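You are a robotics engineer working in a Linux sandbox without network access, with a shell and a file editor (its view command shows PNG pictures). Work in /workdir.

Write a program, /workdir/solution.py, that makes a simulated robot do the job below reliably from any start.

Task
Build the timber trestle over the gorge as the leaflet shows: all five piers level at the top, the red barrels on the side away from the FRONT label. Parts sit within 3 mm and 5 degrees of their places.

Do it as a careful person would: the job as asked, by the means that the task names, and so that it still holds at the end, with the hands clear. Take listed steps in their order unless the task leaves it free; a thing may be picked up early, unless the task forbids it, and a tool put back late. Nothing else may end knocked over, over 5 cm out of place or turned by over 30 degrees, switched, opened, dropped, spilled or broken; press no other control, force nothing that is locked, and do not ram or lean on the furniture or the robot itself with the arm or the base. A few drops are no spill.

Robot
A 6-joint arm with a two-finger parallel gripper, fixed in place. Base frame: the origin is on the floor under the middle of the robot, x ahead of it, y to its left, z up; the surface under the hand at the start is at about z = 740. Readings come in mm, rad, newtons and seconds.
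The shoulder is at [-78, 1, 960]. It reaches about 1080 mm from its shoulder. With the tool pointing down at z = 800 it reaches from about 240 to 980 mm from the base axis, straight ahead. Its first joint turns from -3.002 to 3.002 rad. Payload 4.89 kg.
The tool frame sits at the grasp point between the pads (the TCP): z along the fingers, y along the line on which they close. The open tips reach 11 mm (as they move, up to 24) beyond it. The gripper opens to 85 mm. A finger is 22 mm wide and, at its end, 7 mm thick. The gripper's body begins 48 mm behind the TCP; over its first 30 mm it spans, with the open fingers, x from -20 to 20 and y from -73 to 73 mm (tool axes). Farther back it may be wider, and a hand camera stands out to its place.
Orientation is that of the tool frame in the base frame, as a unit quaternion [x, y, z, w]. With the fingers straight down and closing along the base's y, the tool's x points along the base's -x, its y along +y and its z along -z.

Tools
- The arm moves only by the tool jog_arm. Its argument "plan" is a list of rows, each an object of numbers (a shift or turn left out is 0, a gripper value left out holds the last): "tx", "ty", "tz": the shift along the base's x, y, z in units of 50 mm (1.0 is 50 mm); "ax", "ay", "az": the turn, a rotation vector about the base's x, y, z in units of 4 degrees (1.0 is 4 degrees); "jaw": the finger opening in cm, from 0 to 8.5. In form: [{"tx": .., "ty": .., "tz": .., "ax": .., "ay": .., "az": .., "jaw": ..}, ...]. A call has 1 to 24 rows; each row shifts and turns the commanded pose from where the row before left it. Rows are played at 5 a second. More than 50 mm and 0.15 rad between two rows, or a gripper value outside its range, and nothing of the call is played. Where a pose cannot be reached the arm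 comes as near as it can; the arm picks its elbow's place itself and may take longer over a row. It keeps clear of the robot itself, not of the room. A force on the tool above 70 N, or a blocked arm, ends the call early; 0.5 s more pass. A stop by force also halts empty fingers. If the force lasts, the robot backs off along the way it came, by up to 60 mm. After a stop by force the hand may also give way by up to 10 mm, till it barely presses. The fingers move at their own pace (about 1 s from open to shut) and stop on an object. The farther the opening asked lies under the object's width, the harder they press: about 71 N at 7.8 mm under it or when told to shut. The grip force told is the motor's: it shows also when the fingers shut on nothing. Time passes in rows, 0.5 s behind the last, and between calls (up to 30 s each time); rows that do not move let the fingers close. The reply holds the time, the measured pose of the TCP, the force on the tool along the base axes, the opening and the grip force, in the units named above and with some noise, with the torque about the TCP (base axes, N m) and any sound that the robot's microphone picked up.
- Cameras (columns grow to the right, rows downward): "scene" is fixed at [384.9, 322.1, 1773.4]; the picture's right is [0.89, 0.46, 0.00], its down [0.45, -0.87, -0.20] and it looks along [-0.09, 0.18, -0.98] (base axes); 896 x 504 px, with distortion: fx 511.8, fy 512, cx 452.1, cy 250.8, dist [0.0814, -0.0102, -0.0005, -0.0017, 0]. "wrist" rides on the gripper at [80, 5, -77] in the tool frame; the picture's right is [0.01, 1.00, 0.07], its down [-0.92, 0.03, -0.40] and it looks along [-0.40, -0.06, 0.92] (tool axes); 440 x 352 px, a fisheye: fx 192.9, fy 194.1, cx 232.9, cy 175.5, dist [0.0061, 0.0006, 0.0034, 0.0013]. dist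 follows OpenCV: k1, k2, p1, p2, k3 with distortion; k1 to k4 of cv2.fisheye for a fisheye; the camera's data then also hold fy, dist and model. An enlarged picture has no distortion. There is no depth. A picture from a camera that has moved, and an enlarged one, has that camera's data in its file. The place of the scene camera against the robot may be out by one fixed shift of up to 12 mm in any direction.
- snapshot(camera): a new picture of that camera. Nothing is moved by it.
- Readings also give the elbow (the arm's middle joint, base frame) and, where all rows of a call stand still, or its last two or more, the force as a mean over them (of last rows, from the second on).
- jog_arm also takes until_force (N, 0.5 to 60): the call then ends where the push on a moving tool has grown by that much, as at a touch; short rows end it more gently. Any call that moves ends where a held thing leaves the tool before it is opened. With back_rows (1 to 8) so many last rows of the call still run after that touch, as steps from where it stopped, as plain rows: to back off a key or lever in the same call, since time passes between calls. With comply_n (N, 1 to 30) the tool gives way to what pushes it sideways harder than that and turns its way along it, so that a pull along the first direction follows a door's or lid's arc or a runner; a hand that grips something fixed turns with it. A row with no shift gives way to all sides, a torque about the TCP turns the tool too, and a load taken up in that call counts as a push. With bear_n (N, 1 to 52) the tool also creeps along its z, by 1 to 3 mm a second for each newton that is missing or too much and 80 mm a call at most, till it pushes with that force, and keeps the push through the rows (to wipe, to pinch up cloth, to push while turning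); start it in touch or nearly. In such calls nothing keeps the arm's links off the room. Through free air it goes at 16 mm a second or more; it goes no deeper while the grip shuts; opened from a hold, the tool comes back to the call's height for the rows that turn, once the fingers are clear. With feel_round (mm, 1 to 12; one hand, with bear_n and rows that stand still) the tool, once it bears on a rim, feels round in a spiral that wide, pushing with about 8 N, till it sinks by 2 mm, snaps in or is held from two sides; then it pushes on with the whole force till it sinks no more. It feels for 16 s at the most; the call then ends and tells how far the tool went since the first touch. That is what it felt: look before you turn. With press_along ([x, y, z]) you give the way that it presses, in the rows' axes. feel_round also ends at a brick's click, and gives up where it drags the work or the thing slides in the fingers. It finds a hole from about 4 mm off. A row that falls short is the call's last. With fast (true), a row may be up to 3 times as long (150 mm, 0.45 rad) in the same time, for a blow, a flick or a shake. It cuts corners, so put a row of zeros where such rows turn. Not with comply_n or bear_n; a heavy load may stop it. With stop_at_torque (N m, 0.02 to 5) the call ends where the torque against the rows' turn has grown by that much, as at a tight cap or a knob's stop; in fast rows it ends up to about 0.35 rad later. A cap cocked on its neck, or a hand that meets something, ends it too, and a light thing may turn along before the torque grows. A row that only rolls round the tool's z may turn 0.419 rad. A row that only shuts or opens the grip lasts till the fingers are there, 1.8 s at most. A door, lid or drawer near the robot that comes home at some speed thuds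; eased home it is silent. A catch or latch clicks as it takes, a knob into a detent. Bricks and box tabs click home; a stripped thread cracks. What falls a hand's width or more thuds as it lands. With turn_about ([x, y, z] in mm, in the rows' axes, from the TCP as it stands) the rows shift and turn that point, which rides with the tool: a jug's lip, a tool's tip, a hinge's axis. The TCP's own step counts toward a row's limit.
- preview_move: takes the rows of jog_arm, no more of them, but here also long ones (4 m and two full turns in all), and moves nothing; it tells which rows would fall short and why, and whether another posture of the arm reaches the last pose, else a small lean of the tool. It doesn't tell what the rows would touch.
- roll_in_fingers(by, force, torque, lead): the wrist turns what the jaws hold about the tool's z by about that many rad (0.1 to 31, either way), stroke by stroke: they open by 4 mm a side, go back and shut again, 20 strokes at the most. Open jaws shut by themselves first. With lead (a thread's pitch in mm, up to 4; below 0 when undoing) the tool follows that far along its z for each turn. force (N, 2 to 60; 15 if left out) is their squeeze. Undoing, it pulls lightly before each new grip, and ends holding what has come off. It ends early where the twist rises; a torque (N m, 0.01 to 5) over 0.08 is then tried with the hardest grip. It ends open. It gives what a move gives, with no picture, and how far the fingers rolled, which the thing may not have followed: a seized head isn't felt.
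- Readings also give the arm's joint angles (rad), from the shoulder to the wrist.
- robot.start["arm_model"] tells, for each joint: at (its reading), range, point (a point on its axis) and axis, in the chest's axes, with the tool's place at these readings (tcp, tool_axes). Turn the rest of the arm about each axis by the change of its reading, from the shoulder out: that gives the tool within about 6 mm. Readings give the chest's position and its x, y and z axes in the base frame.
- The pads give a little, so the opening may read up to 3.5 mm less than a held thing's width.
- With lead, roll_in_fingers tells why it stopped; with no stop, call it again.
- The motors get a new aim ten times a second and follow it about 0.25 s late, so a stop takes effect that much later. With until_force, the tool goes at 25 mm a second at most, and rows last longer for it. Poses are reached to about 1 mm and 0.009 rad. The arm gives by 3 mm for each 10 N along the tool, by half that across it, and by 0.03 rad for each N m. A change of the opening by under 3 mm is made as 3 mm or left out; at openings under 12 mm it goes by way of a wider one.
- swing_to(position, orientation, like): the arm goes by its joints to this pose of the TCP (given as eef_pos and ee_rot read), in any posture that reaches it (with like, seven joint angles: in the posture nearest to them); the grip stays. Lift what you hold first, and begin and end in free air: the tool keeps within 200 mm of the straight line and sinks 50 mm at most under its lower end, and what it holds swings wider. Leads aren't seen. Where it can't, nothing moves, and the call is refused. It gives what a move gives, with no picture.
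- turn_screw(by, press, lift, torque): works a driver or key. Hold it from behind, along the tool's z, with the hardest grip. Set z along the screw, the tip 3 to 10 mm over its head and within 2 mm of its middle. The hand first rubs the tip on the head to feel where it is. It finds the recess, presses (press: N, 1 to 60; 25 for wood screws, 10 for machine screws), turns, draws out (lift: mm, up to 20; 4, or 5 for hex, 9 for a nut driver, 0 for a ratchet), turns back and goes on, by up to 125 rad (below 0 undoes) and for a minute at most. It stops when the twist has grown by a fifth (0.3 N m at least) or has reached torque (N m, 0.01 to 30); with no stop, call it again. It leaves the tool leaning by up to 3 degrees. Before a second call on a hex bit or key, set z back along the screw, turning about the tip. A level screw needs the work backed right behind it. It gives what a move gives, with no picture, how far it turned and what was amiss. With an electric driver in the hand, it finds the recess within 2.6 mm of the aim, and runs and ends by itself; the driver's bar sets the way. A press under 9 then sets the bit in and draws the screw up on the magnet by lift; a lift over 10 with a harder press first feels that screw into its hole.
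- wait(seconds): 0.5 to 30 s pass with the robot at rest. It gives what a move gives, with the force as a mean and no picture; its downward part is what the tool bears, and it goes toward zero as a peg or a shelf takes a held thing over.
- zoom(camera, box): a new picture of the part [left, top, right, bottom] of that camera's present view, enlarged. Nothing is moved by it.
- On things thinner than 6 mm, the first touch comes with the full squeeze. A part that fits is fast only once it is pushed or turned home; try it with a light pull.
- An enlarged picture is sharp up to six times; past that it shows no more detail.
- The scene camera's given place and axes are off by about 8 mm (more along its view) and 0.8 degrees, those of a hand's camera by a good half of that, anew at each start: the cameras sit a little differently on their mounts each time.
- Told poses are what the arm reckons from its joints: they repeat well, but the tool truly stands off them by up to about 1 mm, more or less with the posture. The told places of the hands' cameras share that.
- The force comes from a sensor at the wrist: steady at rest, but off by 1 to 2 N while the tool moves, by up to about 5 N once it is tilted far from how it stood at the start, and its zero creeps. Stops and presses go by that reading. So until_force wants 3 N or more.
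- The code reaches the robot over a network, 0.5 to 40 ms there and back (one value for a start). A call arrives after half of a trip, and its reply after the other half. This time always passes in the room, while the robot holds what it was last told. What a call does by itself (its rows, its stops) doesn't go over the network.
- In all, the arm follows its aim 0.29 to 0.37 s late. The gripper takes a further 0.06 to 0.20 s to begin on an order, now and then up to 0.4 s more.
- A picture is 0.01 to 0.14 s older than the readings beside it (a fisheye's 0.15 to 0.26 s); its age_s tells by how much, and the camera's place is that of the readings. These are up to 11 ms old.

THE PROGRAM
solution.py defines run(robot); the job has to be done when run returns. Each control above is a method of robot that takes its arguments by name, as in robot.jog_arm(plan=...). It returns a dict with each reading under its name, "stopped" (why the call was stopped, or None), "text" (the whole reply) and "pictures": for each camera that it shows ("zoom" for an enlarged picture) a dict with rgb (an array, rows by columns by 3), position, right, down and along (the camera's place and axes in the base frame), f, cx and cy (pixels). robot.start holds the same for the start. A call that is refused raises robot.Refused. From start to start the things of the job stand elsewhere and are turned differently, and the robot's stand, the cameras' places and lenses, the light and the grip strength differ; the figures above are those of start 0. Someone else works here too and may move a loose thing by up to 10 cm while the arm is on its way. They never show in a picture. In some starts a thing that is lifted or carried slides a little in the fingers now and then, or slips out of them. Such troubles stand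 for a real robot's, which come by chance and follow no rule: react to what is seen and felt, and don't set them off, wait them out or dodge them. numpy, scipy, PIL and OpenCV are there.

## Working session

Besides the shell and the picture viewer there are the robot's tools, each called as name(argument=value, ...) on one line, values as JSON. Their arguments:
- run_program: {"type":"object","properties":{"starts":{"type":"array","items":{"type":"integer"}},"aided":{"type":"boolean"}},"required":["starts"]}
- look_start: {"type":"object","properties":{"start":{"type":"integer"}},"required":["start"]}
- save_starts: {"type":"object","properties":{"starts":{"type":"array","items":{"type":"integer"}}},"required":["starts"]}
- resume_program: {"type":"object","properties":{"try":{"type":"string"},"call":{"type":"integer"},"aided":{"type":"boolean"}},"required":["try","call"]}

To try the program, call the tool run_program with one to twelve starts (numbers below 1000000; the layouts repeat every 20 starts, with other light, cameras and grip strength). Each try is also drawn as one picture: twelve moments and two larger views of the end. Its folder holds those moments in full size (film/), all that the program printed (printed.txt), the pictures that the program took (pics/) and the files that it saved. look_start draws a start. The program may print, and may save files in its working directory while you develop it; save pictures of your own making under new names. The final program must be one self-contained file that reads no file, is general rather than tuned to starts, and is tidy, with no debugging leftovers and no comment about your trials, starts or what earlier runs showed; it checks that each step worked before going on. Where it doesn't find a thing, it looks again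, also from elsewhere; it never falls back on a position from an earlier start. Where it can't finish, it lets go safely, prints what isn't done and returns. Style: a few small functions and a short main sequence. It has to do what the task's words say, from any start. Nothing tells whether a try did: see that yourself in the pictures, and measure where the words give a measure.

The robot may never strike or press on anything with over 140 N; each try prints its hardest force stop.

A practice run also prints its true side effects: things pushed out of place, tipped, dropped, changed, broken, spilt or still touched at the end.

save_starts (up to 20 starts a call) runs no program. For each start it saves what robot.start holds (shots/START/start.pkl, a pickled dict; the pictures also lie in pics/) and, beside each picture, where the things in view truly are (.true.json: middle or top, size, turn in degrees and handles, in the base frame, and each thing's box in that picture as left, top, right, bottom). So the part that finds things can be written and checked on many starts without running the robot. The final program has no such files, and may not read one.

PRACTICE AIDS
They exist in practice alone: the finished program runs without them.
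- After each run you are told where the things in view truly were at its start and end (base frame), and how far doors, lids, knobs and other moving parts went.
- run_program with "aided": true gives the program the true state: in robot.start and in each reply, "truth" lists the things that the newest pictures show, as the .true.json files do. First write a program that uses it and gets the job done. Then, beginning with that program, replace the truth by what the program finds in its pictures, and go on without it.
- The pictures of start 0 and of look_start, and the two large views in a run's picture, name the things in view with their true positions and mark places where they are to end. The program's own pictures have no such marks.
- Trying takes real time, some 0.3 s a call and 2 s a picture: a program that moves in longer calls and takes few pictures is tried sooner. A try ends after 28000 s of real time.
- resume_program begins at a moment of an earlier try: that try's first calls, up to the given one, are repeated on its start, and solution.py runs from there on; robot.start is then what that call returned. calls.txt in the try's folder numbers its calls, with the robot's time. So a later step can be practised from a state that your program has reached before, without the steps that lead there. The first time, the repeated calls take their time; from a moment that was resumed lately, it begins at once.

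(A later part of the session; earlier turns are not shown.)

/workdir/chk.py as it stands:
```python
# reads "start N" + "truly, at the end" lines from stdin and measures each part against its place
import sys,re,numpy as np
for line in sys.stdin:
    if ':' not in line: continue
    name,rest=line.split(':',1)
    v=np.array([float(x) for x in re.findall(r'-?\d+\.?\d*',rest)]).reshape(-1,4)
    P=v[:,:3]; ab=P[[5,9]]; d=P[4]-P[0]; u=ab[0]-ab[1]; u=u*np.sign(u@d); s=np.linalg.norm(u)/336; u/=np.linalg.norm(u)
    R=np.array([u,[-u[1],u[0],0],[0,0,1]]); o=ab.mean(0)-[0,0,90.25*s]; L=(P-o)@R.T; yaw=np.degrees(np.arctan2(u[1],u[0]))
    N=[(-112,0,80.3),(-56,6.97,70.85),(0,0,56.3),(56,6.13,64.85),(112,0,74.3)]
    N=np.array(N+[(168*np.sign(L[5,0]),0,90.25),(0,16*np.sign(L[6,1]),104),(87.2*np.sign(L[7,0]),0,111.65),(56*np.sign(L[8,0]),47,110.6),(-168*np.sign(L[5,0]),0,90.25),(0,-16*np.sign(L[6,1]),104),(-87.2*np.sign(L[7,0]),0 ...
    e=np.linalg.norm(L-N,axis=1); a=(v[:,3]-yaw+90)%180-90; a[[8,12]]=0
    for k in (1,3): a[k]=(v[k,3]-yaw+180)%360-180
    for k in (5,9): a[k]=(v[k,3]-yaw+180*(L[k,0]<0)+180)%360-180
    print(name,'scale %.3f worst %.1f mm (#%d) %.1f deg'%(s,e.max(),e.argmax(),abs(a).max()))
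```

run_program(starts=[210,211,212,213,214,215,216,217,218,219])

```text
start 210: the program ran to its end; ended at 742 s after 587 calls; force stops 0; side effects: none; picture: runs/067_start210/film.png
truly, at the start (base frame, mm): shortest timber pier middle [458.0, 789.0, 773.0], turned -174.0 degrees; medium timber pier middle [-136.0, 732.0, 787.0], turned 6.0 degrees; tallest timber pier middle [-77.0, 732.0, 796.0], turned -174.0 degrees; tall timber pier middle [399.0, 789.0, 793.0], turned 6.0 degrees; short timber pier middle [-193.0, 719.0, 779.0], turned -174.0 degrees; stone abutment middle [-45.0, 601.0, 775.0], turned -76.0 degrees; long stringer middle [164.0, 655.0, 757.0], turned 6.0 degrees; track deck middle [-187.0, 567.0, 758.0], turned 96.0 degrees; red water barrel middle [-130.0, 563.0, 760.0], turned -152.0 degrees; stone abutment middle [565.0, 638.0, 775.0], turned -88.0 degrees; long stringer middle [203.0, 601.0, 757.0], turned -6.0 degrees; track deck middle [478.0, 688.0, 758.0], turned -156.0 degrees; red water barrel middle [475.0, 606.0, 760.0], turned -51.0 degrees
truly, at the end (base frame, mm): shortest timber pier middle [52.0, 746.0, 830.0], turned -174.0 degrees; medium timber pier middle [106.0, 759.0, 821.0], turned 6.0 degrees; tallest timber pier middle [162.0, 758.0, 806.0], turned -174.0 degrees; tall timber pier middle [216.0, 770.0, 815.0], turned 6.0 degrees; short timber pier middle [271.0, 769.0, 824.0], turned -174.0 degrees; stone abutment middle [-2.0, 740.0, 839.0], turned -174.0 degrees; long stringer middle [163.0, 742.0, 853.0], turned 6.0 degrees; track deck middle [246.0, 766.0, 860.0], turned 6.0 degrees; red water barrel middle [102.0, 798.0, 859.0], turned -152.0 degrees; stone abutment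 middle [325.0, 775.0, 839.0], turned 6.0 degrees; long stringer middle [160.0, 773.0, 853.0], turned -174.0 degrees; track deck middle [77.0, 748.0, 860.0], turned -174.0 degrees; red water barrel middle [212.0, 809.0, 859.0], turned -51.0 degrees
Next: the tallest pier
Next: the abutment
Next: the abutment
Next: the medium pier
Next: the tall pier
Next: the shortest pier
Next: the short pier
Next: the stringer
Next: the stringer
Next: the deck
Next: the deck
Next: the barrel
Next: the barrel
The trestle is built.

start 211: the program ran to its end; ended at 816 s after 641 calls; force stops 0; side effects: none; picture: runs/067_start211/film.png
truly, at the start (base frame, mm): shortest timber pier middle [510.0, 660.0, 778.0], turned 179.0 degrees; medium timber pier middle [-84.0, 675.0, 793.0], turned -1.0 degrees; tallest timber pier middle [-25.0, 667.0, 802.0], turned 179.0 degrees; tall timber pier middle [452.0, 667.0, 799.0], turned -1.0 degrees; short timber pier middle [-142.0, 669.0, 784.0], turned 179.0 degrees; stone abutment middle [-26.0, 549.0, 780.0], turned 92.0 degrees; long stringer middle [211.0, 545.0, 763.0], turned 179.0 degrees; track deck middle [-156.0, 562.0, 763.0], turned -170.0 degrees; red water barrel middle [-109.0, 514.0, 766.0], turned 3.0 degrees; stone abutment middle [564.0, 680.0, 780.0], turned -8.0 degrees; long stringer middle [212.0, 512.0, 763.0], turned 179.0 degrees; track deck middle [503.0, 541.0, 763.0], turned -174.0 degrees; red water barrel middle [536.0, 486.0, 766.0], turned -118.0 degrees
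truly, at the end (base frame, mm): shortest timber pier middle [104.0, 666.0, 835.0], turned 179.0 degrees; medium timber pier middle [159.0, 672.0, 826.0], turned -1.0 degrees; tallest timber pier middle [213.0, 664.0, 811.0], turned 179.0 degrees; tall timber pier middle [268.0, 669.0, 820.0], turned -1.0 degrees; short timber pier middle [322.0, 663.0, 829.0], turned 179.0 degrees; stone abutment middle [377.0, 662.0, 845.0], turned -1.0 degrees; long stringer middle [213.0, 649.0, 858.0], turned 179.0 degrees; track deck middle [297.0, 663.0, 865.0], turned 179.0 degrees; red water barrel middle [159.0, 711.0, 864.0], turned 6.0 degrees; stone abutment middle [50.0, 667.0, 845.0], turned 179.0 degrees; long stringer middle [214.0, 680.0, 858.0], turned 179.0 degrees; track deck middle [128.0, 666.0, 865.0], turned 179.0 degrees; red water barrel middle [268.0, 709.0, 864.0], turned -119.0 degrees
Next: the tallest pier
Next: the abutment
Next: the abutment
Next: the medium pier
Next: the tall pier
Next: the shortest pier
Next: the short pier
Next: the stringer
Next: the stringer
Next: the deck
Trouble: stopped in row 5: the held thing left the tool; the commanded pose is now the measured one
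Next: the deck
Next: the deck
Next: the barrel
Next: the barrel
The trestle is built.

start 212: the program ran to its end; ended at 723 s after 579 calls; force stops 0; side effects: none; picture: runs/067_start212/film.png
truly, at the start (base frame, mm): shortest timber pier middle [644.0, 534.0, 763.0], turned 176.0 degrees; medium timber pier middle [78.0, 583.0, 777.0], turned -4.0 degrees; tallest timber pier middle [134.0, 572.0, 786.0], turned 176.0 degrees; tall timber pier middle [589.0, 543.0, 783.0], turned -4.0 degrees; short timber pier middle [22.0, 580.0, 769.0], turned 176.0 degrees; stone abutment middle [339.0, 368.0, 765.0], turned -46.0 degrees; long stringer middle [364.0, 455.0, 748.0], turned -179.0 degrees; track deck middle [83.0, 475.0, 749.0], turned 171.0 degrees; red water barrel middle [16.0, 430.0, 751.0], turned 48.0 degrees; stone abutment middle [702.0, 503.0, 765.0], turned -132.0 degrees; long stringer middle [217.0, 646.0, 748.0], turned 175.0 degrees; track deck middle [465.0, 381.0, 749.0], turned 11.0 degrees; red water barrel middle [614.0, 462.0, 751.0], turned 84.0 degrees; plaster gorge middle [361.0, 555.0, 776.0], turned -4.0 degrees; trestle kit board middle [357.0, 499.0, 742.0], turned -4.0 degrees
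truly, at the end (base frame, mm): shortest timber pier middle [257.0, 563.0, 817.0], turned 175.0 degrees; medium timber pier middle [309.0, 566.0, 809.0], turned -4.0 degrees; tallest timber pier middle [361.0, 555.0, 795.0], turned 176.0 degrees; tall timber pier middle [413.0, 557.0, 803.0], turned -5.0 degrees; short timber pier middle [465.0, 547.0, 812.0], turned 176.0 degrees; stone abutment middle [517.0, 543.0, 827.0], turned -5.0 degrees; long stringer middle [362.0, 570.0, 839.0], turned 176.0 degrees; track deck middle [441.0, 549.0, 847.0], turned -4.0 degrees; red water barrel middle [416.0, 595.0, 845.0], turned 46.0 degrees; stone abutment middle [205.0, 567.0, 827.0], turned 176.0 degrees; long stringer middle [360.0, 541.0, 839.0], turned 176.0 degrees; track deck middle [280.0, 562.0, 847.0], turned -5.0 degrees; red water barrel middle [312.0, 603.0, 845.0], turned 84.0 degrees
Next: the tallest pier
Trouble: stopped in row 4: the held thing left the tool; the commanded pose is now the measured one
Next: the tallest pier
Next: the abutment
Next: the abutment
Next: the medium pier
Next: the tall pier
Next: the shortest pier
Next: the short pier
Next: the stringer
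Next: the stringer
Next: the deck
Next: the deck
Next: the barrel
Next: the barrel
The trestle is built.

start 213: the program ran to its end; ended at 725 s after 561 calls; force stops 0; side effects: none; picture: runs/067_start213/film.png
truly, at the start (base frame, mm): shortest timber pier middle [470.0, 757.0, 775.0], turned -168.0 degrees; medium timber pier middle [-93.0, 644.0, 789.0], turned 12.0 degrees; tallest timber pier middle [-36.0, 649.0, 798.0], turned -168.0 degrees; tall timber pier middle [413.0, 751.0, 794.0], turned 12.0 degrees; short timber pier middle [-146.0, 626.0, 781.0], turned -168.0 degrees; stone abutment middle [-179.0, 705.0, 777.0], turned -87.0 degrees; long stringer middle [190.0, 599.0, 760.0], turned -160.0 degrees; track deck middle [-77.0, 549.0, 760.0], turned -169.0 degrees; red water barrel middle [-100.0, 468.0, 763.0], turned -78.0 degrees; stone abutment middle [223.0, 515.0, 777.0], turned -12.0 degrees; long stringer middle [202.0, 549.0, 760.0], turned -164.0 degrees; track deck middle [592.0, 646.0, 760.0], turned 170.0 degrees; red water barrel middle [517.0, 600.0, 763.0], turned -169.0 degrees; plaster gorge middle [189.0, 698.0, 788.0], turned 12.0 degrees; trestle kit board middle [201.0, 642.0, 754.0], turned 12.0 degrees
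truly, at the end (base frame, mm): shortest timber pier middle [86.0, 676.0, 829.0], turned -168.0 degrees; medium timber pier middle [136.0, 693.0, 821.0], turned 12.0 degrees; tallest timber pier middle [189.0, 698.0, 807.0], turned -168.0 degrees; tall timber pier middle [240.0, 714.0, 815.0], turned 12.0 degrees; short timber pier middle [292.0, 720.0, 824.0], turned -168.0 degrees; stone abutment middle [344.0, 731.0, 839.0], turned 12.0 degrees; long stringer middle [193.0, 683.0, 852.0], turned -168.0 degrees; track deck middle [269.0, 715.0, 859.0], turned -168.0 degrees; red water barrel middle [128.0, 730.0, 858.0], turned -77.0 degrees; stone abutment middle [35.0, 665.0, 839.0], turned -168.0 degrees; long stringer middle [187.0, 713.0, 852.0], turned -168.0 degrees; track deck middle [109.0, 681.0, 859.0], turned 12.0 degrees; red water barrel middle [232.0, 752.0, 858.0], turned 169.0 degrees
Next: the tallest pier
Next: the abutment
Next: the abutment
Next: the medium pier
Next: the tall pier
Next: the shortest pier
Next: the short pier
Next: the stringer
Next: the stringer
Next: the deck
Next: the deck
Next: the barrel
Next: the barrel
The trestle is built.

start 214: the program ran to its end; ended at 726 s after 582 calls; force stops 0; side effects: none; picture: runs/067_start214/film.png
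truly, at the start (base frame, mm): shortest timber pier middle [485.0, 700.0, 763.0], turned -176.0 degrees; medium timber pier middle [-109.0, 664.0, 778.0], turned 4.0 degrees; tallest timber pier middle [-50.0, 661.0, 787.0], turned -176.0 degrees; tall timber pier middle [426.0, 702.0, 783.0], turned 4.0 degrees; short timber pier middle [-167.0, 653.0, 769.0], turned -176.0 degrees; stone abutment middle [41.0, 477.0, 765.0], turned 108.0 degrees; long stringer middle [191.0, 576.0, 747.0], turned -172.0 degrees; track deck middle [-92.0, 550.0, 748.0], turned 170.0 degrees; red water barrel middle [-125.0, 504.0, 751.0], turned -102.0 degrees; stone abutment middle [116.0, 466.0, 765.0], turned 44.0 degrees; long stringer middle [202.0, 543.0, 747.0], turned -172.0 degrees; track deck middle [496.0, 601.0, 748.0], turned -154.0 degrees; red water barrel middle [514.0, 545.0, 751.0], turned 23.0 degrees; trestle kit board middle [192.0, 620.0, 741.0], turned 4.0 degrees; plaster gorge middle [188.0, 679.0, 777.0], turned 4.0 degrees
truly, at the end (base frame, mm): shortest timber pier middle [79.0, 671.0, 820.0], turned -176.0 degrees; medium timber pier middle [133.0, 682.0, 811.0], turned 4.0 degrees; tallest timber pier middle [188.0, 679.0, 796.0], turned -176.0 degrees; tall timber pier middle [242.0, 689.0, 805.0], turned 4.0 degrees; short timber pier middle [297.0, 687.0, 814.0], turned -176.0 degrees; stone abutment middle [352.0, 691.0, 829.0], turned 4.0 degrees; long stringer middle [188.0, 695.0, 843.0], turned -176.0 degrees; track deck middle [103.0, 673.0, 850.0], turned 4.0 degrees; red water barrel middle [131.0, 720.0, 849.0], turned -101.0 degrees; stone abutment middle [25.0, 667.0, 829.0], turned -176.0 degrees; long stringer middle [190.0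, 664.0, 843.0], turned -176.0 degrees; track deck middle [272.0, 685.0, 850.0], turned -175.0 degrees; red water barrel middle [240.0, 729.0, 849.0], turned 22.0 degrees
Next: the tallest pier
Next: the abutment
Next: the abutment
Next: the medium pier
Next: the tall pier
Next: the shortest pier
Next: the short pier
Next: the stringer
Next: the stringer
Next: the deck
Next: the deck
Next: the barrel
Next: the barrel
The trestle is built.

start 215: the program ran to its end; ended at 728 s after 550 calls; force stops 0; side effects: none; picture: runs/067_start215/film.png
truly, at the start (base frame, mm): shortest timber pier middle [731.0, 497.0, 769.0], turned 168.0 degrees; medium timber pier middle [181.0, 620.0, 782.0], turned -12.0 degrees; tallest timber pier middle [234.0, 603.0, 791.0], turned 168.0 degrees; tall timber pier middle [678.0, 514.0, 788.0], turned -12.0 degrees; short timber pier middle [125.0, 626.0, 774.0], turned 168.0 degrees; stone abutment middle [216.0, 498.0, 771.0], turned 135.0 degrees; long stringer middle [447.0, 441.0, 754.0], turned 154.0 degrees; track deck middle [31.0, 533.0, 751.0], turned 168.0 degrees; red water barrel middle [116.0, 442.0, 757.0], turned -43.0 degrees; stone abutment middle [777.0, 500.0, 771.0], turned -154.0 degrees; long stringer middle [496.0, 325.0, 745.0], turned -14.0 degrees; track deck middle [764.0, 365.0, 754.0], turned -73.0 degrees; red water barrel middle [711.0, 324.0, 757.0], turned -119.0 degrees; plaster gorge middle [455.0, 555.0, 782.0], turned -12.0 degrees; trestle kit board middle [444.0, 501.0, 748.0], turned -12.0 degrees; trestle leaflet middle [589.0, 755.0, 872.0], turned -18.0 degrees
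truly, at the end (base frame, mm): shortest timber pier middle [354.0, 577.0, 822.0], turned 168.0 degrees; medium timber pier middle [406.0, 573.0, 814.0], turned -12.0 degrees; tallest timber pier middle [455.0, 555.0, 800.0], turned 168.0 degrees; tall timber pier middle [507.0, 550.0, 808.0], turned -12.0 degrees; short timber pier middle [556.0, 534.0, 817.0], turned 168.0 degrees; stone abutment middle [607.0, 523.0, 832.0], turned -12.0 degrees; long stringer middle [459.0, 570.0, 844.0], turned 168.0 degrees; track deck middle [534.0, 539.0, 851.0], turned -12.0 degrees; red water barrel middle [414.0, 609.0, 850.0], turned -44.0 degrees; stone abutment middle [303.0, 588.0, 832.0], turned 168.0 degrees; long stringer middle [453.0, 541.0, 844.0], turned 168.0 degrees; track deck middle [377.0, 573.0, 851.0], turned 168.0 degrees; red water barrel middle [515.0, 588.0, 850.0], turned -119.0 degrees
Next: the tallest pier
Next: the abutment
Next: the abutment
Next: the medium pier
Next: the tall pier
Next: the shortest pier
Next: the short pier
Next: the stringer
Next: the stringer
Next: the deck
Next: the deck
Next: the barrel
Next: the barrel
The trestle is built.

start 216: the program ran to its end; ended at 738 s after 615 calls; force stops 0; side effects: none; picture: runs/067_start216/film.png
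truly, at the start (base frame, mm): shortest timber pier middle [746.0, 452.0, 776.0], turned 167.0 degrees; medium timber pier middle [185.0, 591.0, 790.0], turned -13.0 degrees; tallest timber pier middle [239.0, 572.0, 799.0], turned 167.0 degrees; tall timber pier middle [692.0, 471.0, 796.0], turned -13.0 degrees; short timber pier middle [128.0, 598.0, 782.0], turned 167.0 degrees; stone abutment middle [305.0, 377.0, 778.0], turned -177.0 degrees; long stringer middle [441.0, 415.0, 761.0], turned 169.0 degrees; track deck middle [171.0, 492.0, 762.0], turned 167.0 degrees; red water barrel middle [141.0, 436.0, 764.0], turned 158.0 degrees; stone abutment middle [819.0, 473.0, 778.0], turned -61.0 degrees; long stringer middle [611.0, 277.0, 761.0], turned 166.0 degrees; track deck middle [697.0, 342.0, 762.0], turned 164.0 degrees; red water barrel middle [714.0, 287.0, 764.0], turned 37.0 degrees
truly, at the end (base frame, mm): shortest timber pier middle [362.0, 543.0, 831.0], turned 167.0 degrees; medium timber pier middle [414.0, 537.0, 823.0], turned -13.0 degrees; tallest timber pier middle [465.0, 519.0, 809.0], turned 167.0 degrees; tall timber pier middle [517.0, 512.0, 817.0], turned -13.0 degrees; short timber pier middle [568.0, 494.0, 826.0], turned 167.0 degrees; stone abutment middle [620.0, 482.0, 841.0], turned -13.0 degrees; long stringer middle [469.0, 534.0, 854.0], turned 167.0 degrees; track deck middle [546.0, 500.0, 861.0], turned 167.0 degrees; red water barrel middle [424.0, 574.0, 860.0], turned 156.0 degrees; stone abutment middle [310.0, 555.0, 841.0], turned 167.0 degrees; long stringer middle [462.0, 504.0, 854.0], turned 167.0 degrees; track deck middle [385.0, 538.0, 861.0], turned 167.0 degrees; red water barrel middle [526.0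, 550.0, 860.0], turned 36.0 degrees
Next: the tallest pier
Next: the abutment
Next: the abutment
Trouble: stopped in row 6: the held thing left the tool; the commanded pose is now the measured one
Next: the abutment
Next: the medium pier
Next: the tall pier
Next: the shortest pier
Next: the short pier
Next: the stringer
Next: the stringer
Next: the deck
Next: the deck
Next: the barrel
Next: the barrel
The trestle is built.

start 217: the program ran to its end; ended at 947 s after 763 calls; force stops 0; side effects: none; picture: runs/067_start217/film.png
truly, at the start (base frame, mm): shortest timber pier middle [727.0, 634.0, 769.0], turned 170.0 degrees; medium timber pier middle [134.0, 744.0, 784.0], turned -10.0 degrees; tallest timber pier middle [191.0, 727.0, 793.0], turned 170.0 degrees; tall timber pier middle [669.0, 650.0, 790.0], turned -10.0 degrees; short timber pier middle [74.0, 748.0, 775.0], turned 170.0 degrees; stone abutment middle [40.0, 576.0, 771.0], turned -82.0 degrees; long stringer middle [416.0, 595.0, 753.0], turned 165.0 degrees; track deck middle [127.0, 634.0, 754.0], turned 166.0 degrees; red water barrel middle [90.0, 584.0, 757.0], turned 86.0 degrees; stone abutment middle [645.0, 384.0, 751.0], turned -102.0 degrees; long stringer middle [376.0, 487.0, 753.0], turned 162.0 degrees; track deck middle [693.0, 527.0, 754.0], turned 171.0 degrees; red water barrel middle [707.0, 463.0, 757.0], turned 50.0 degrees
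truly, at the end (base frame, mm): shortest timber pier middle [320.0, 705.0, 827.0], turned 170.0 degrees; medium timber pier middle [376.0, 702.0, 817.0], turned -10.0 degrees; tallest timber pier middle [430.0, 686.0, 803.0], turned 170.0 degrees; tall timber pier middle [485.0, 682.0, 812.0], turned -10.0 degrees; short timber pier middle [539.0, 667.0, 821.0], turned 170.0 degrees; stone abutment middle [266.0, 715.0, 836.0], turned 170.0 degrees; long stringer middle [428.0, 670.0, 850.0], turned -10.0 degrees; track deck middle [345.0, 701.0, 858.0], turned -10.0 degrees; red water barrel middle [383.0, 741.0, 856.0], turned 88.0 degrees; stone abutment middle [593.0, 657.0, 836.0], turned -10.0 degrees; long stringer middle [433.0, 702.0, 850.0], turned 170.0 degrees; track deck middle [515.0, 672.0, 858.0], turned 170.0 degrees; red water barrel middle [493.0, 722.0, 857.0], turned 49.0 degrees
Next: the tallest pier
Next: the abutment
Next: the abutment
Trouble: it has slid off the pads
Next: the abutment
Next: the abutment
Trouble: it is not where it was
Next: the abutment
Next: the medium pier
Next: the tall pier
Next: the shortest pier
Next: the short pier
Next: the stringer
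Next: the stringer
Next: the deck
Next: the deck
Next: the barrel
Next: the barrel
The trestle is built.

start 218: the program ran to its end; ended at 783 s after 635 calls; force stops 0; side effects: none; picture: runs/067_start218/film.png
truly, at the start (base frame, mm): shortest timber pier middle [731.0, 202.0, 776.0], turned 144.0 degrees; medium timber pier middle [259.0, 556.0, 790.0], turned -36.0 degrees; tallest timber pier middle [302.0, 517.0, 799.0], turned 144.0 degrees; tall timber pier middle [687.0, 241.0, 796.0], turned -36.0 degrees; short timber pier middle [208.0, 585.0, 781.0], turned 144.0 degrees; stone abutment middle [208.0, 401.0, 778.0], turned -170.0 degrees; long stringer middle [411.0, 539.0, 760.0], turned 143.0 degrees; track deck middle [88.0, 499.0, 759.0], turned -152.0 degrees; red water barrel middle [150.0, 448.0, 763.0], turned -50.0 degrees; stone abutment middle [445.0, 116.0, 769.0], turned -133.0 degrees; long stringer middle [419.0, 258.0, 760.0], turned 144.0 degrees; track deck middle [667.0, 132.0, 761.0], turned -14.0 degrees; red water barrel middle [603.0, 89.0, 763.0], turned -79.0 degrees; trestle leaflet middle [524.0, 629.0, 878.0], turned -37.0 degrees; plaster gorge middle [493.0, 377.0, 789.0], turned -36.0 degrees; trestle kit board middle [458.0, 330.0, 754.0], turned -36.0 degrees
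truly, at the end (base frame, mm): shortest timber pier middle [406.0, 441.0, 832.0], turned 144.0 degrees; medium timber pier middle [453.0, 414.0, 823.0], turned -36.0 degrees; tallest timber pier middle [493.0, 377.0, 808.0], turned 144.0 degrees; tall timber pier middle [540.0, 350.0, 817.0], turned -36.0 degrees; short timber pier middle [580.0, 313.0, 826.0], turned 144.0 degrees; stone abutment middle [624.0, 281.0, 841.0], turned -36.0 degrees; long stringer middle [484.0, 364.0, 855.0], turned 144.0 degrees; track deck middle [560.0, 327.0, 862.0], turned 144.0 degrees; red water barrel middle [477.0, 446.0, 861.0], turned -49.0 degrees; stone abutment middle [362.0, 473.0, 841.0], turned 144.0 degrees; track deck middle [425.0, 427.0, 862.0], turned -36.0 degrees; red water barrel middle [564.0, 382.0, 861.0], turned -80.0 degrees
Next: the tallest pier
Next: the abutment
Next: the abutment
Next: the medium pier
Next: the tall pier
Next: the shortest pier
Next: the short pier
Next: the stringer
Next: the stringer
Next: the stringer
Next: the deck
Next: the deck
Next: the barrel
Next: the barrel
The trestle is built.

start 219: the program ran to its end; ended at 1164 s after 951 calls; force stops 0; side effects: none; picture: runs/067_start219/film.png
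truly, at the start (base frame, mm): shortest timber pier middle [317.0, 800.0, 762.0], turned -165.0 degrees; medium timber pier middle [-244.0, 661.0, 776.0], turned 15.0 degrees; tallest timber pier middle [-187.0, 669.0, 785.0], turned -165.0 degrees; tall timber pier middle [260.0, 791.0, 782.0], turned 15.0 degrees; short timber pier middle [-311.0, 639.0, 768.0], turned -167.0 degrees; stone abutment middle [-344.0, 572.0, 756.0], turned -23.0 degrees; long stringer middle [66.0, 627.0, 747.0], turned -168.0 degrees; track deck middle [-205.0, 572.0, 748.0], turned 6.0 degrees; red water barrel middle [-234.0, 498.0, 750.0], turned 57.0 degrees; stone abutment middle [195.0, 577.0, 764.0], turned -78.0 degrees; long stringer middle [57.0, 591.0, 747.0], turned -166.0 degrees; track deck middle [345.0, 708.0, 748.0], turned 28.0 degrees; red water barrel middle [348.0, 644.0, 750.0], turned 57.0 degrees
truly, at the end (base frame, mm): shortest timber pier middle [-65.0, 701.0, 817.0], turned -165.0 degrees; medium timber pier middle [-16.0, 721.0, 809.0], turned 15.0 degrees; tallest timber pier middle [37.0, 728.0, 795.0], turned -165.0 degrees; tall timber pier middle [87.0, 747.0, 803.0], turned 15.0 degrees; short timber pier middle [140.0, 755.0, 812.0], turned -165.0 degrees; stone abutment middle [191.0, 768.0, 827.0], turned 15.0 degrees; long stringer middle [42.0, 714.0, 840.0], turned 15.0 degrees; track deck middle [117.0, 749.0, 847.0], turned -165.0 degrees; red water barrel middle [-25.0, 758.0, 846.0], turned 59.0 degrees; stone abutment middle [-116.0, 688.0, 827.0], turned -165.0 degrees; long stringer middle [34.0, 743.0, 840.0], turned -165.0 degrees; track deck middle [-43.0, 707.0, 847.0], turned 15.0 degrees; red water barrel middle [77.0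, 785.0, 846.0], turned -88.0 degrees
Next: the tallest pier
Next: the abutment
Next: the abutment
Next: the medium pier
Next: the tall pier
Next: the shortest pier
Next: the short pier
Next: the stringer
Next: the stringer
Trouble: it is not where it was
Next: the stringer
Next: the deck
Next: the deck
Next: the barrel
Next: the barrel
Trouble: stopped in row 10: the held thing left the tool; the commanded pose is now the measured one
Next: the barrel
Trouble: stopped in row 10: the held thing left the tool; the commanded pose is now the measured one
Next: the barrel
Next: the barrel
Next: the barrel
The trestle is built.
```

```bash
cd /workdir && cat > end067.txt <<'EOF'
210: 52 746 830 -174  106 759 821 6  162 758 806 -174  216 770 815 6  271 769 824 -174  -2 740 839 -174  163 742 853 6  246 766 860 6  102 798 859 -152  325 775 839 6  160 773 853 -174  77 748 860 -174  212 809 859 -51
211: 104 666 835 179  159 672 826 -1  213 664 811 179  268 669 820 -1  322 663 829 179  377 662 845 -1  213 649 858 179  297 663 865 179  159 711 864 6  50 667 845 179  214 680 858 179  128 666 865 179  268 709 864 -119
212: 257 563 817 175  309 566 809 -4  361 555 795 176  413 557 803 -5  465 547 812 176  517 543 827 -5  362 570 839 176  441 549 847 -4  416 595 845 46  205 567 827 176  360 541 839 176  280 562 847 -5  312 603 845 84
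213: 86 676 829 -168  136 693 821 12  189 698 807 -168  240 714 815 12  292 720 824 -168  344 731 839 12  193 683 852 -168  269 715 859 -168  128 730 858 -77  35 665 839 -168  187 713 852 -168  109 681 859 12  232 752 858 169
214: 79 671 820 -176  133 682 811 4  188 679 796 -176  242 689 805 4  297 687 814 -176  352 691 829 4  188 695 843 -176  103 673 850 4  131 720 849 -101  25 667 829 -176  190 664 843 -176  272 685 850 -175  240 729 849 22
215: 354 577 822 168  406 573 814 -12  455 555 800 168  507 550 808 -12  556 534 817 168  607 523 832 -12  459 570 844 168  534 539 851 -12  414 609 850 -44  303 588 832 168  453 541 844 168  377 573 851 168  515 588 850 -119
216: 362 543 831 167  414 537 823 -13  465 519 809 167  517 512 817 -13  568 494 826 167  620 482 841 -13  469 534 854 167  546 500 861 167  424 574 860 156  310 555 841 167  462 504 854 167  385 538 861 167  526 550 860 36
217: 320 705 827 170  376 702 817 -10  430 686 803 170  485 682 812 -10  539 667 821 170  266 715 836 170  428 670 850 -10  345 701 858 -10  383 741 856 88  593 657 836 -10  433 702 850 170  515 672 858 170  493 722 857 49
219: -65 701 817 -165  -16 721 809 15  37 728 795 -165  87 747 803 15  140 755 812 -165  191 768 827 15  42 714 840 15  117 749 847 -165  -25 758 846 59  -116 688 827 -165  34 743 840 -165  -43 707 847 15  77 785 846 -88
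EOF
python3 chk.py < end067.txt
echo "(218: the rear stringer is not listed; the front one is entered twice, so only 12 parts are measured)"
echo "218: 406 441 832 144  453 414 823 -36  493 377 808 144  540 350 817 -36  580 313 826 144  624 281 841 -36  484 364 855 144  560 327 862 144  477 446 861 -49  362 473 841 144  484 364 855 144  425 427 862 -36  564 382 861 -80" | python3 chk.py
ls runs/067_start218/pics | grep png | tail -n 40; ls runs/067_start218/film; tail -n 5 runs/067_start218/calls.txt | cut -c1-200; cat mont.py
```

```text
210 scale 0.979 worst 1.3 mm (#3) 0.1 deg
211 scale 0.973 worst 1.6 mm (#7) 0.1 deg
212 scale 0.931 worst 1.2 mm (#10) 0.6 deg
213 scale 0.940 worst 0.8 mm (#0) 0.1 deg
214 scale 0.976 worst 1.4 mm (#11) 0.8 deg
215 scale 0.925 worst 1.4 mm (#11) 0.1 deg
216 scale 0.948 worst 1.0 mm (#3) 0.3 deg
217 scale 0.988 worst 1.5 mm (#11) 0.1 deg
219 scale 0.944 worst 0.9 mm (#6) 0.4 deg
(218: the rear stringer is not listed; the front one is entered twice, so only 12 parts are measured)
218 scale 0.967 worst 31.3 mm (#10) 0.2 deg
580_zoom.png
581_zoom.png
582_zoom.png
583_zoom.png
586_zoom.png
588_zoom.png
602_zoom.png
603_zoom.png
617_zoom.png
619_zoom.png
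622_zoom.png
624_zoom.png
638_zoom.png
639_zoom.png
648_zoom.png
650_zoom.png
653_zoom.png
654_zoom.png
655_zoom.png
656_zoom.png
658_zoom.png
659_zoom.png
660_zoom.png
661_zoom.png
664_zoom.png
665_zoom.png
666_zoom.png
667_zoom.png
669_zoom.png
670_zoom.png
671_zoom.png
672_zoom.png
674_zoom.png
675_zoom.png
676_zoom.png
677_zoom.png
679_zoom.png
680_zoom.png
681_zoom.png
682_zoom.png
00_0s.png
01_26s.png
02_89s.png
03_117s.png
04_148s.png
05_187s.png
06_259s.png
07_328s.png
08_404s.png
09_500s.png
10_696s.png
11_783s.png
631 780.8 s zoom
632 780.9 s zoom
633 780.9 s zoom
634 780.9 s zoom
635 783.1 s jog_arm
import cv2,numpy as np,sys
def mont(ims,cols,out=None,scale=1):
    ims=[cv2.imread(i) if isinstance(i,str) else i for i in ims]
    ims=[cv2.cvtColor(i,cv2.COLOR_GRAY2BGR) if i.ndim==2 else i for i in ims]
    if scale!=1: ims=[cv2.resize(i,None,fx=scale,fy=scale,interpolation=cv2.INTER_AREA if scale<1 else cv2.INTER_CUBIC) for i in ims]
    h=max(i.shape[0] for i in ims);w=max(i.shape[1] for i in ims)
    rows=(len(ims)+cols-1)//cols
    m=np.zeros((rows*h,cols*w,3),np.uint8)
    for k,i in enumerate(ims): m[k//cols*h:k//cols*h+i.shape[0],k%cols*w:k%cols*w+i.shape[1]]=i
    if out: cv2.imwrite(out,m)
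    return m
if __name__=='__main__':
    mont(sys.argv[4:],int(sys.argv[2]),sys.argv[1],float(sys.argv[3]))
```

View /workdir/runs/067_start218/film.png

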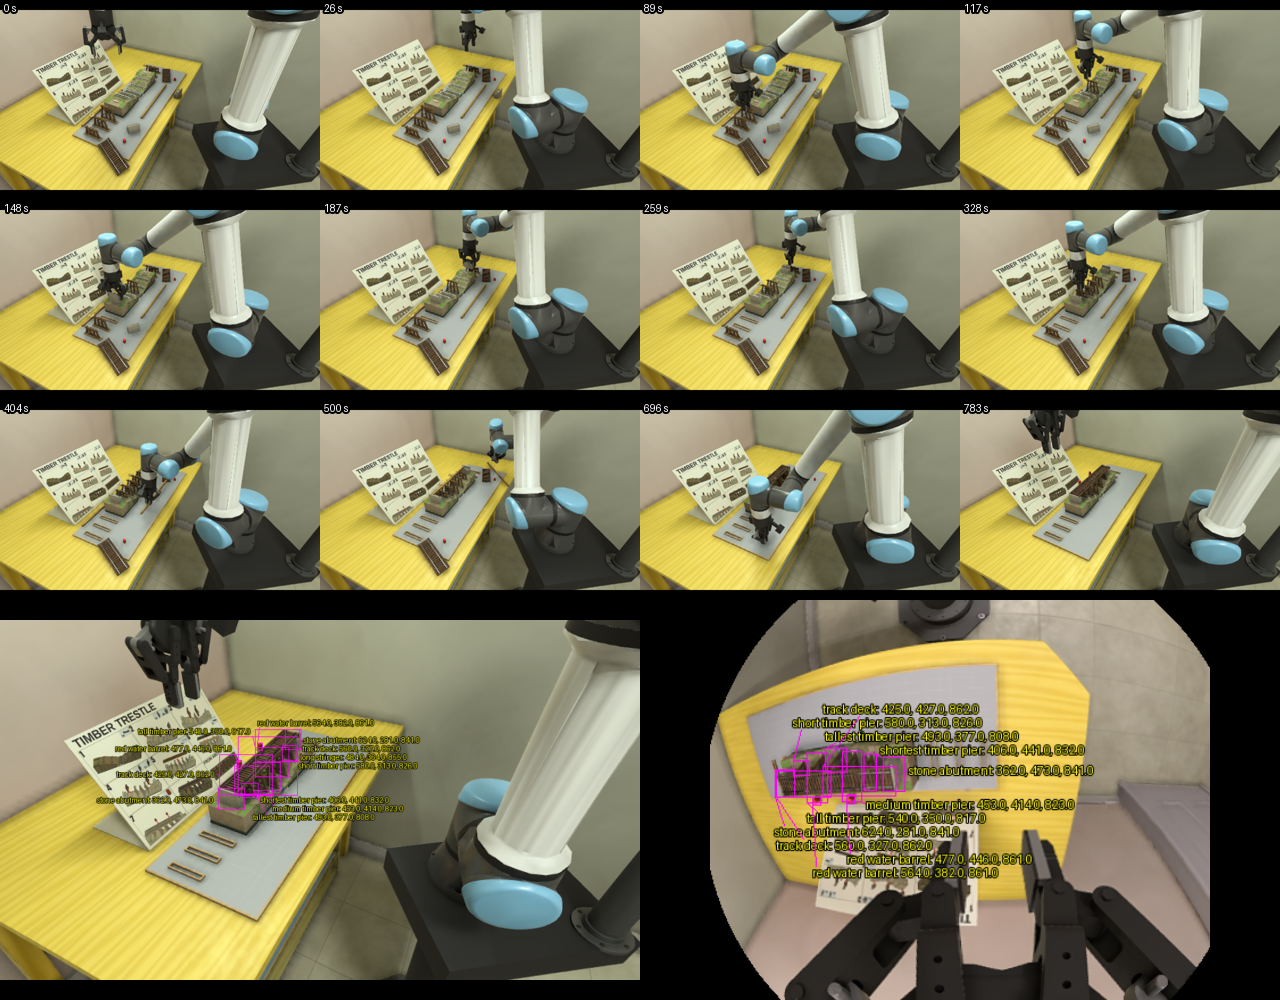

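```bash
cd /workdir && sed 's/; a=(v/; e[10]=0; a=(v/' chk.py > /tmp/chk12.py && echo "218 (12 listed parts): 406 441 832 144  453 414 823 -36  493 377 808 144  540 350 817 -36  580 313 826 144  624 281 841 -36  484 364 855 144  560 327 862 144  477 446 861 -49  362 473 841 144  484 364 855 144  425 427 862 -36  564 382 861 -80" | python3 /tmp/chk12.py
awk '$2>495 && $2<590' runs/067_start218/calls.txt | tr '\n' ';' | cut -c1-2500; echo; ls runs/067_start218/pics | grep png | awk -F_ '$1>440 && $1<530' | tr '\n' ' '
```

```text
218 (12 listed parts) scale 0.967 worst 1.1 mm (#7) 0.2 deg
394 500.1 s jog_arm;395 501.3 s jog_arm;396 502.5 s wait;397 502.6 s zoom;398 502.6 s zoom;399 502.6 s zoom;400 508.2 s jog_arm;401 508.2 s zoom;402 508.2 s zoom;403 508.3 s zoom;404 511.1 s jog_arm;405 515.4 s jog_arm;406 515.4 s zoom;407 515.5 s zoom;408 517.8 s jog_arm;409 517.8 s zoom;410 517.8 s zoom;411 521.1 s jog_arm;412 521.1 s zoom;413 521.1 s zoom;414 522.6 s jog_arm;415 523.8 s wait;416 523.8 s zoom;417 523.9 s zoom;418 525.8 s jog_arm;419 527.0 s jog_arm;420 528.0 s jog_arm;421 529.0 s jog_arm;422 530.0 s jog_arm;423 532.0 s jog_arm;424 533.9 s jog_arm;425 535.1 s jog_arm;426 536.7 s jog_arm;427 542.2 s jog_arm;428 542.2 s zoom;429 542.2 s zoom;430 542.3 s zoom;431 542.3 s zoom;432 545.3 s zoom;433 545.4 s zoom;434 547.1 s jog_arm;435 548.5 s jog_arm;436 549.5 s jog_arm;437 550.5 s jog_arm;438 553.8 s jog_arm;439 554.6 s jog_arm;440 556.4 s jog_arm;441 557.8 s jog_arm;442 559.3 s jog_arm;443 561.9 s jog_arm;444 562.0 s zoom;445 562.0 s zoom;446 563.5 s jog_arm;447 563.5 s zoom;448 563.5 s zoom;449 566.0 s jog_arm;450 566.0 s zoom;451 566.0 s zoom;452 567.5 s jog_arm;453 567.5 s zoom;454 567.5 s zoom;455 568.4 s zoom;456 568.5 s zoom;457 572.0 s jog_arm;458 575.7 s jog_arm;459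 575.7 s zoom;460 575.8 s zoom;461 577.2 s jog_arm;462 577.3 s zoom;463 577.3 s zoom;464 579.3 s jog_arm;465 580.5 s jog_arm;466 581.5 s jog_arm;467 582.5 s jog_arm;468 583.6 s jog_arm;469 585.6 s jog_arm;470 587.2 s jog_arm;471 588.4 s jog_arm;

441_zoom.png 442_zoom.png 443_zoom.png 446_zoom.png 447_zoom.png 449_zoom.png 450_zoom.png 452_zoom.png 453_zoom.png 456_zoom.png 457_zoom.png 469_zoom.png 470_zoom.png 471_zoom.png 472_zoom.png 473_zoom.png 474_zoom.png 486_zoom.png 487_zoom.png 489_zoom.png 490_zoom.png 492_zoom.png 493_zoom.png 495_zoom.png 496_zoom.png 497_zoom.png 498_zoom.png 501_zoom.png 502_zoom.png 504_zoom.png 505_zoom.png 518_zoom.png 519_zoom.png 520_zoom.png 521_zoom.png 522_zoom.png 523_zoom.png 524_zoom.png 525_zoom.png 
```

```bash
cd /workdir && P=runs/067_start218/pics && python3 mont.py v/s218.png 3 0.6 $P/469_zoom.png $P/470_zoom.png $P/471_zoom.png $P/472_zoom.png $P/518_zoom.png $P/519_zoom.png && python3 -c "import cv2;print(cv2.imread('v/s218.png').shape)"
```

```text
(528, 792, 3)
```

View /workdir/v/s218.png

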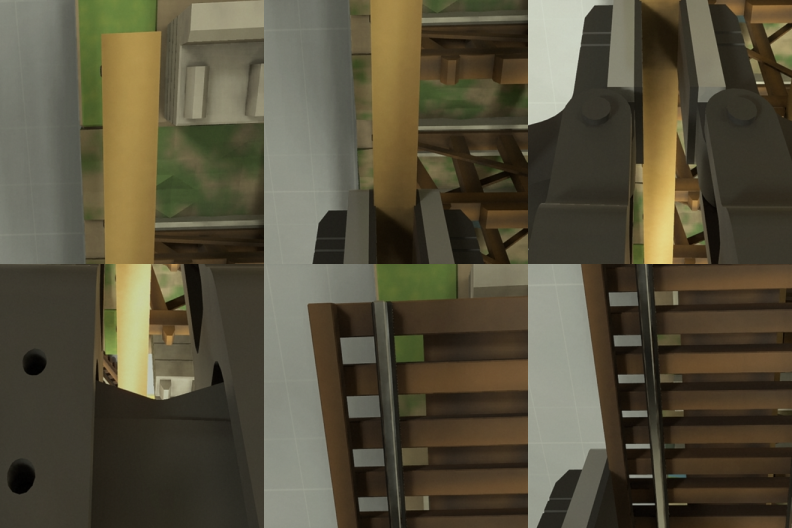

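```bash
cd /workdir && P=runs/067_start218/pics && python3 mont.py v/s218b.png 3 0.8 $P/486_zoom.png $P/487_zoom.png $P/489_zoom.png $P/490_zoom.png $P/674_zoom.png $P/675_zoom.png $P/676_zoom.png $P/679_zoom.png $P/681_zoom.png
```

```text
(no output)
```

View /workdir/v/s218b.png

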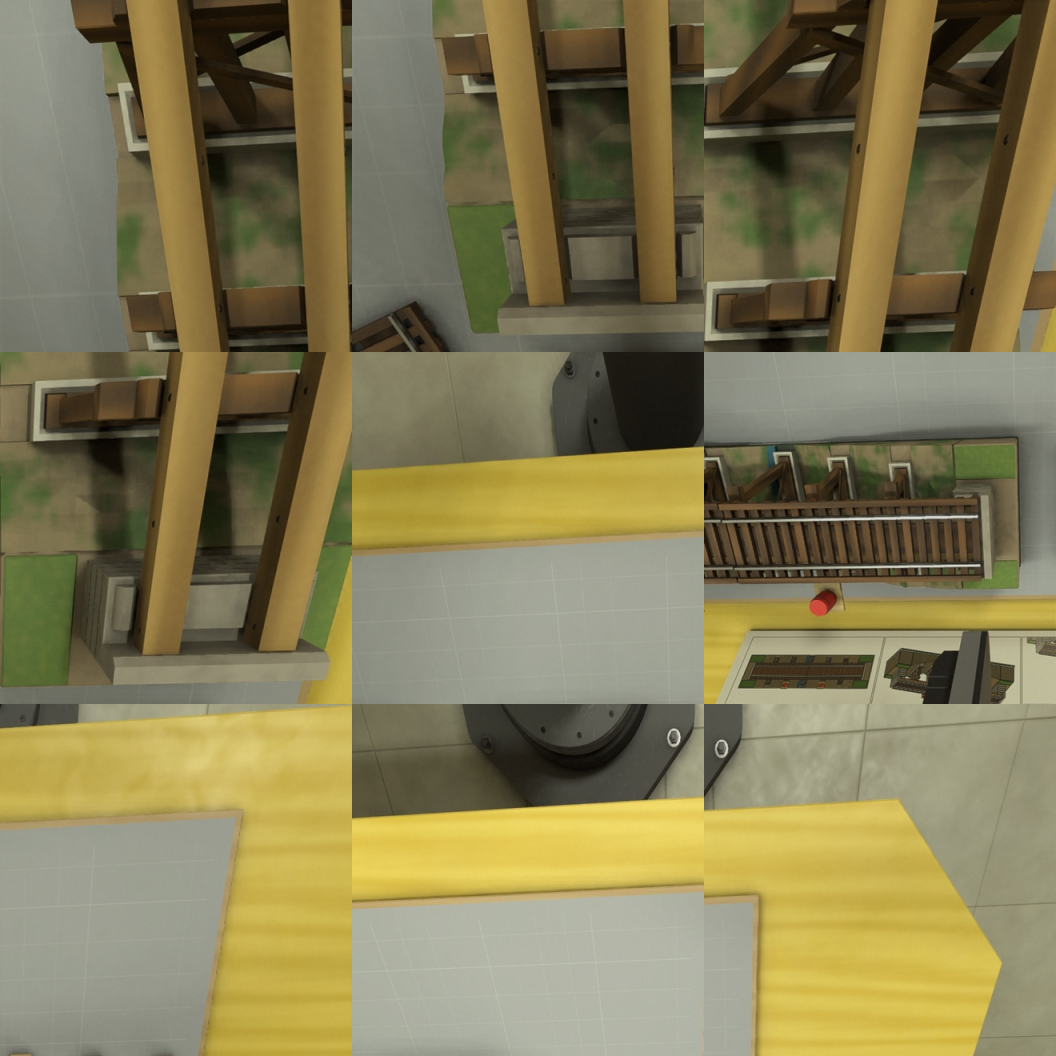

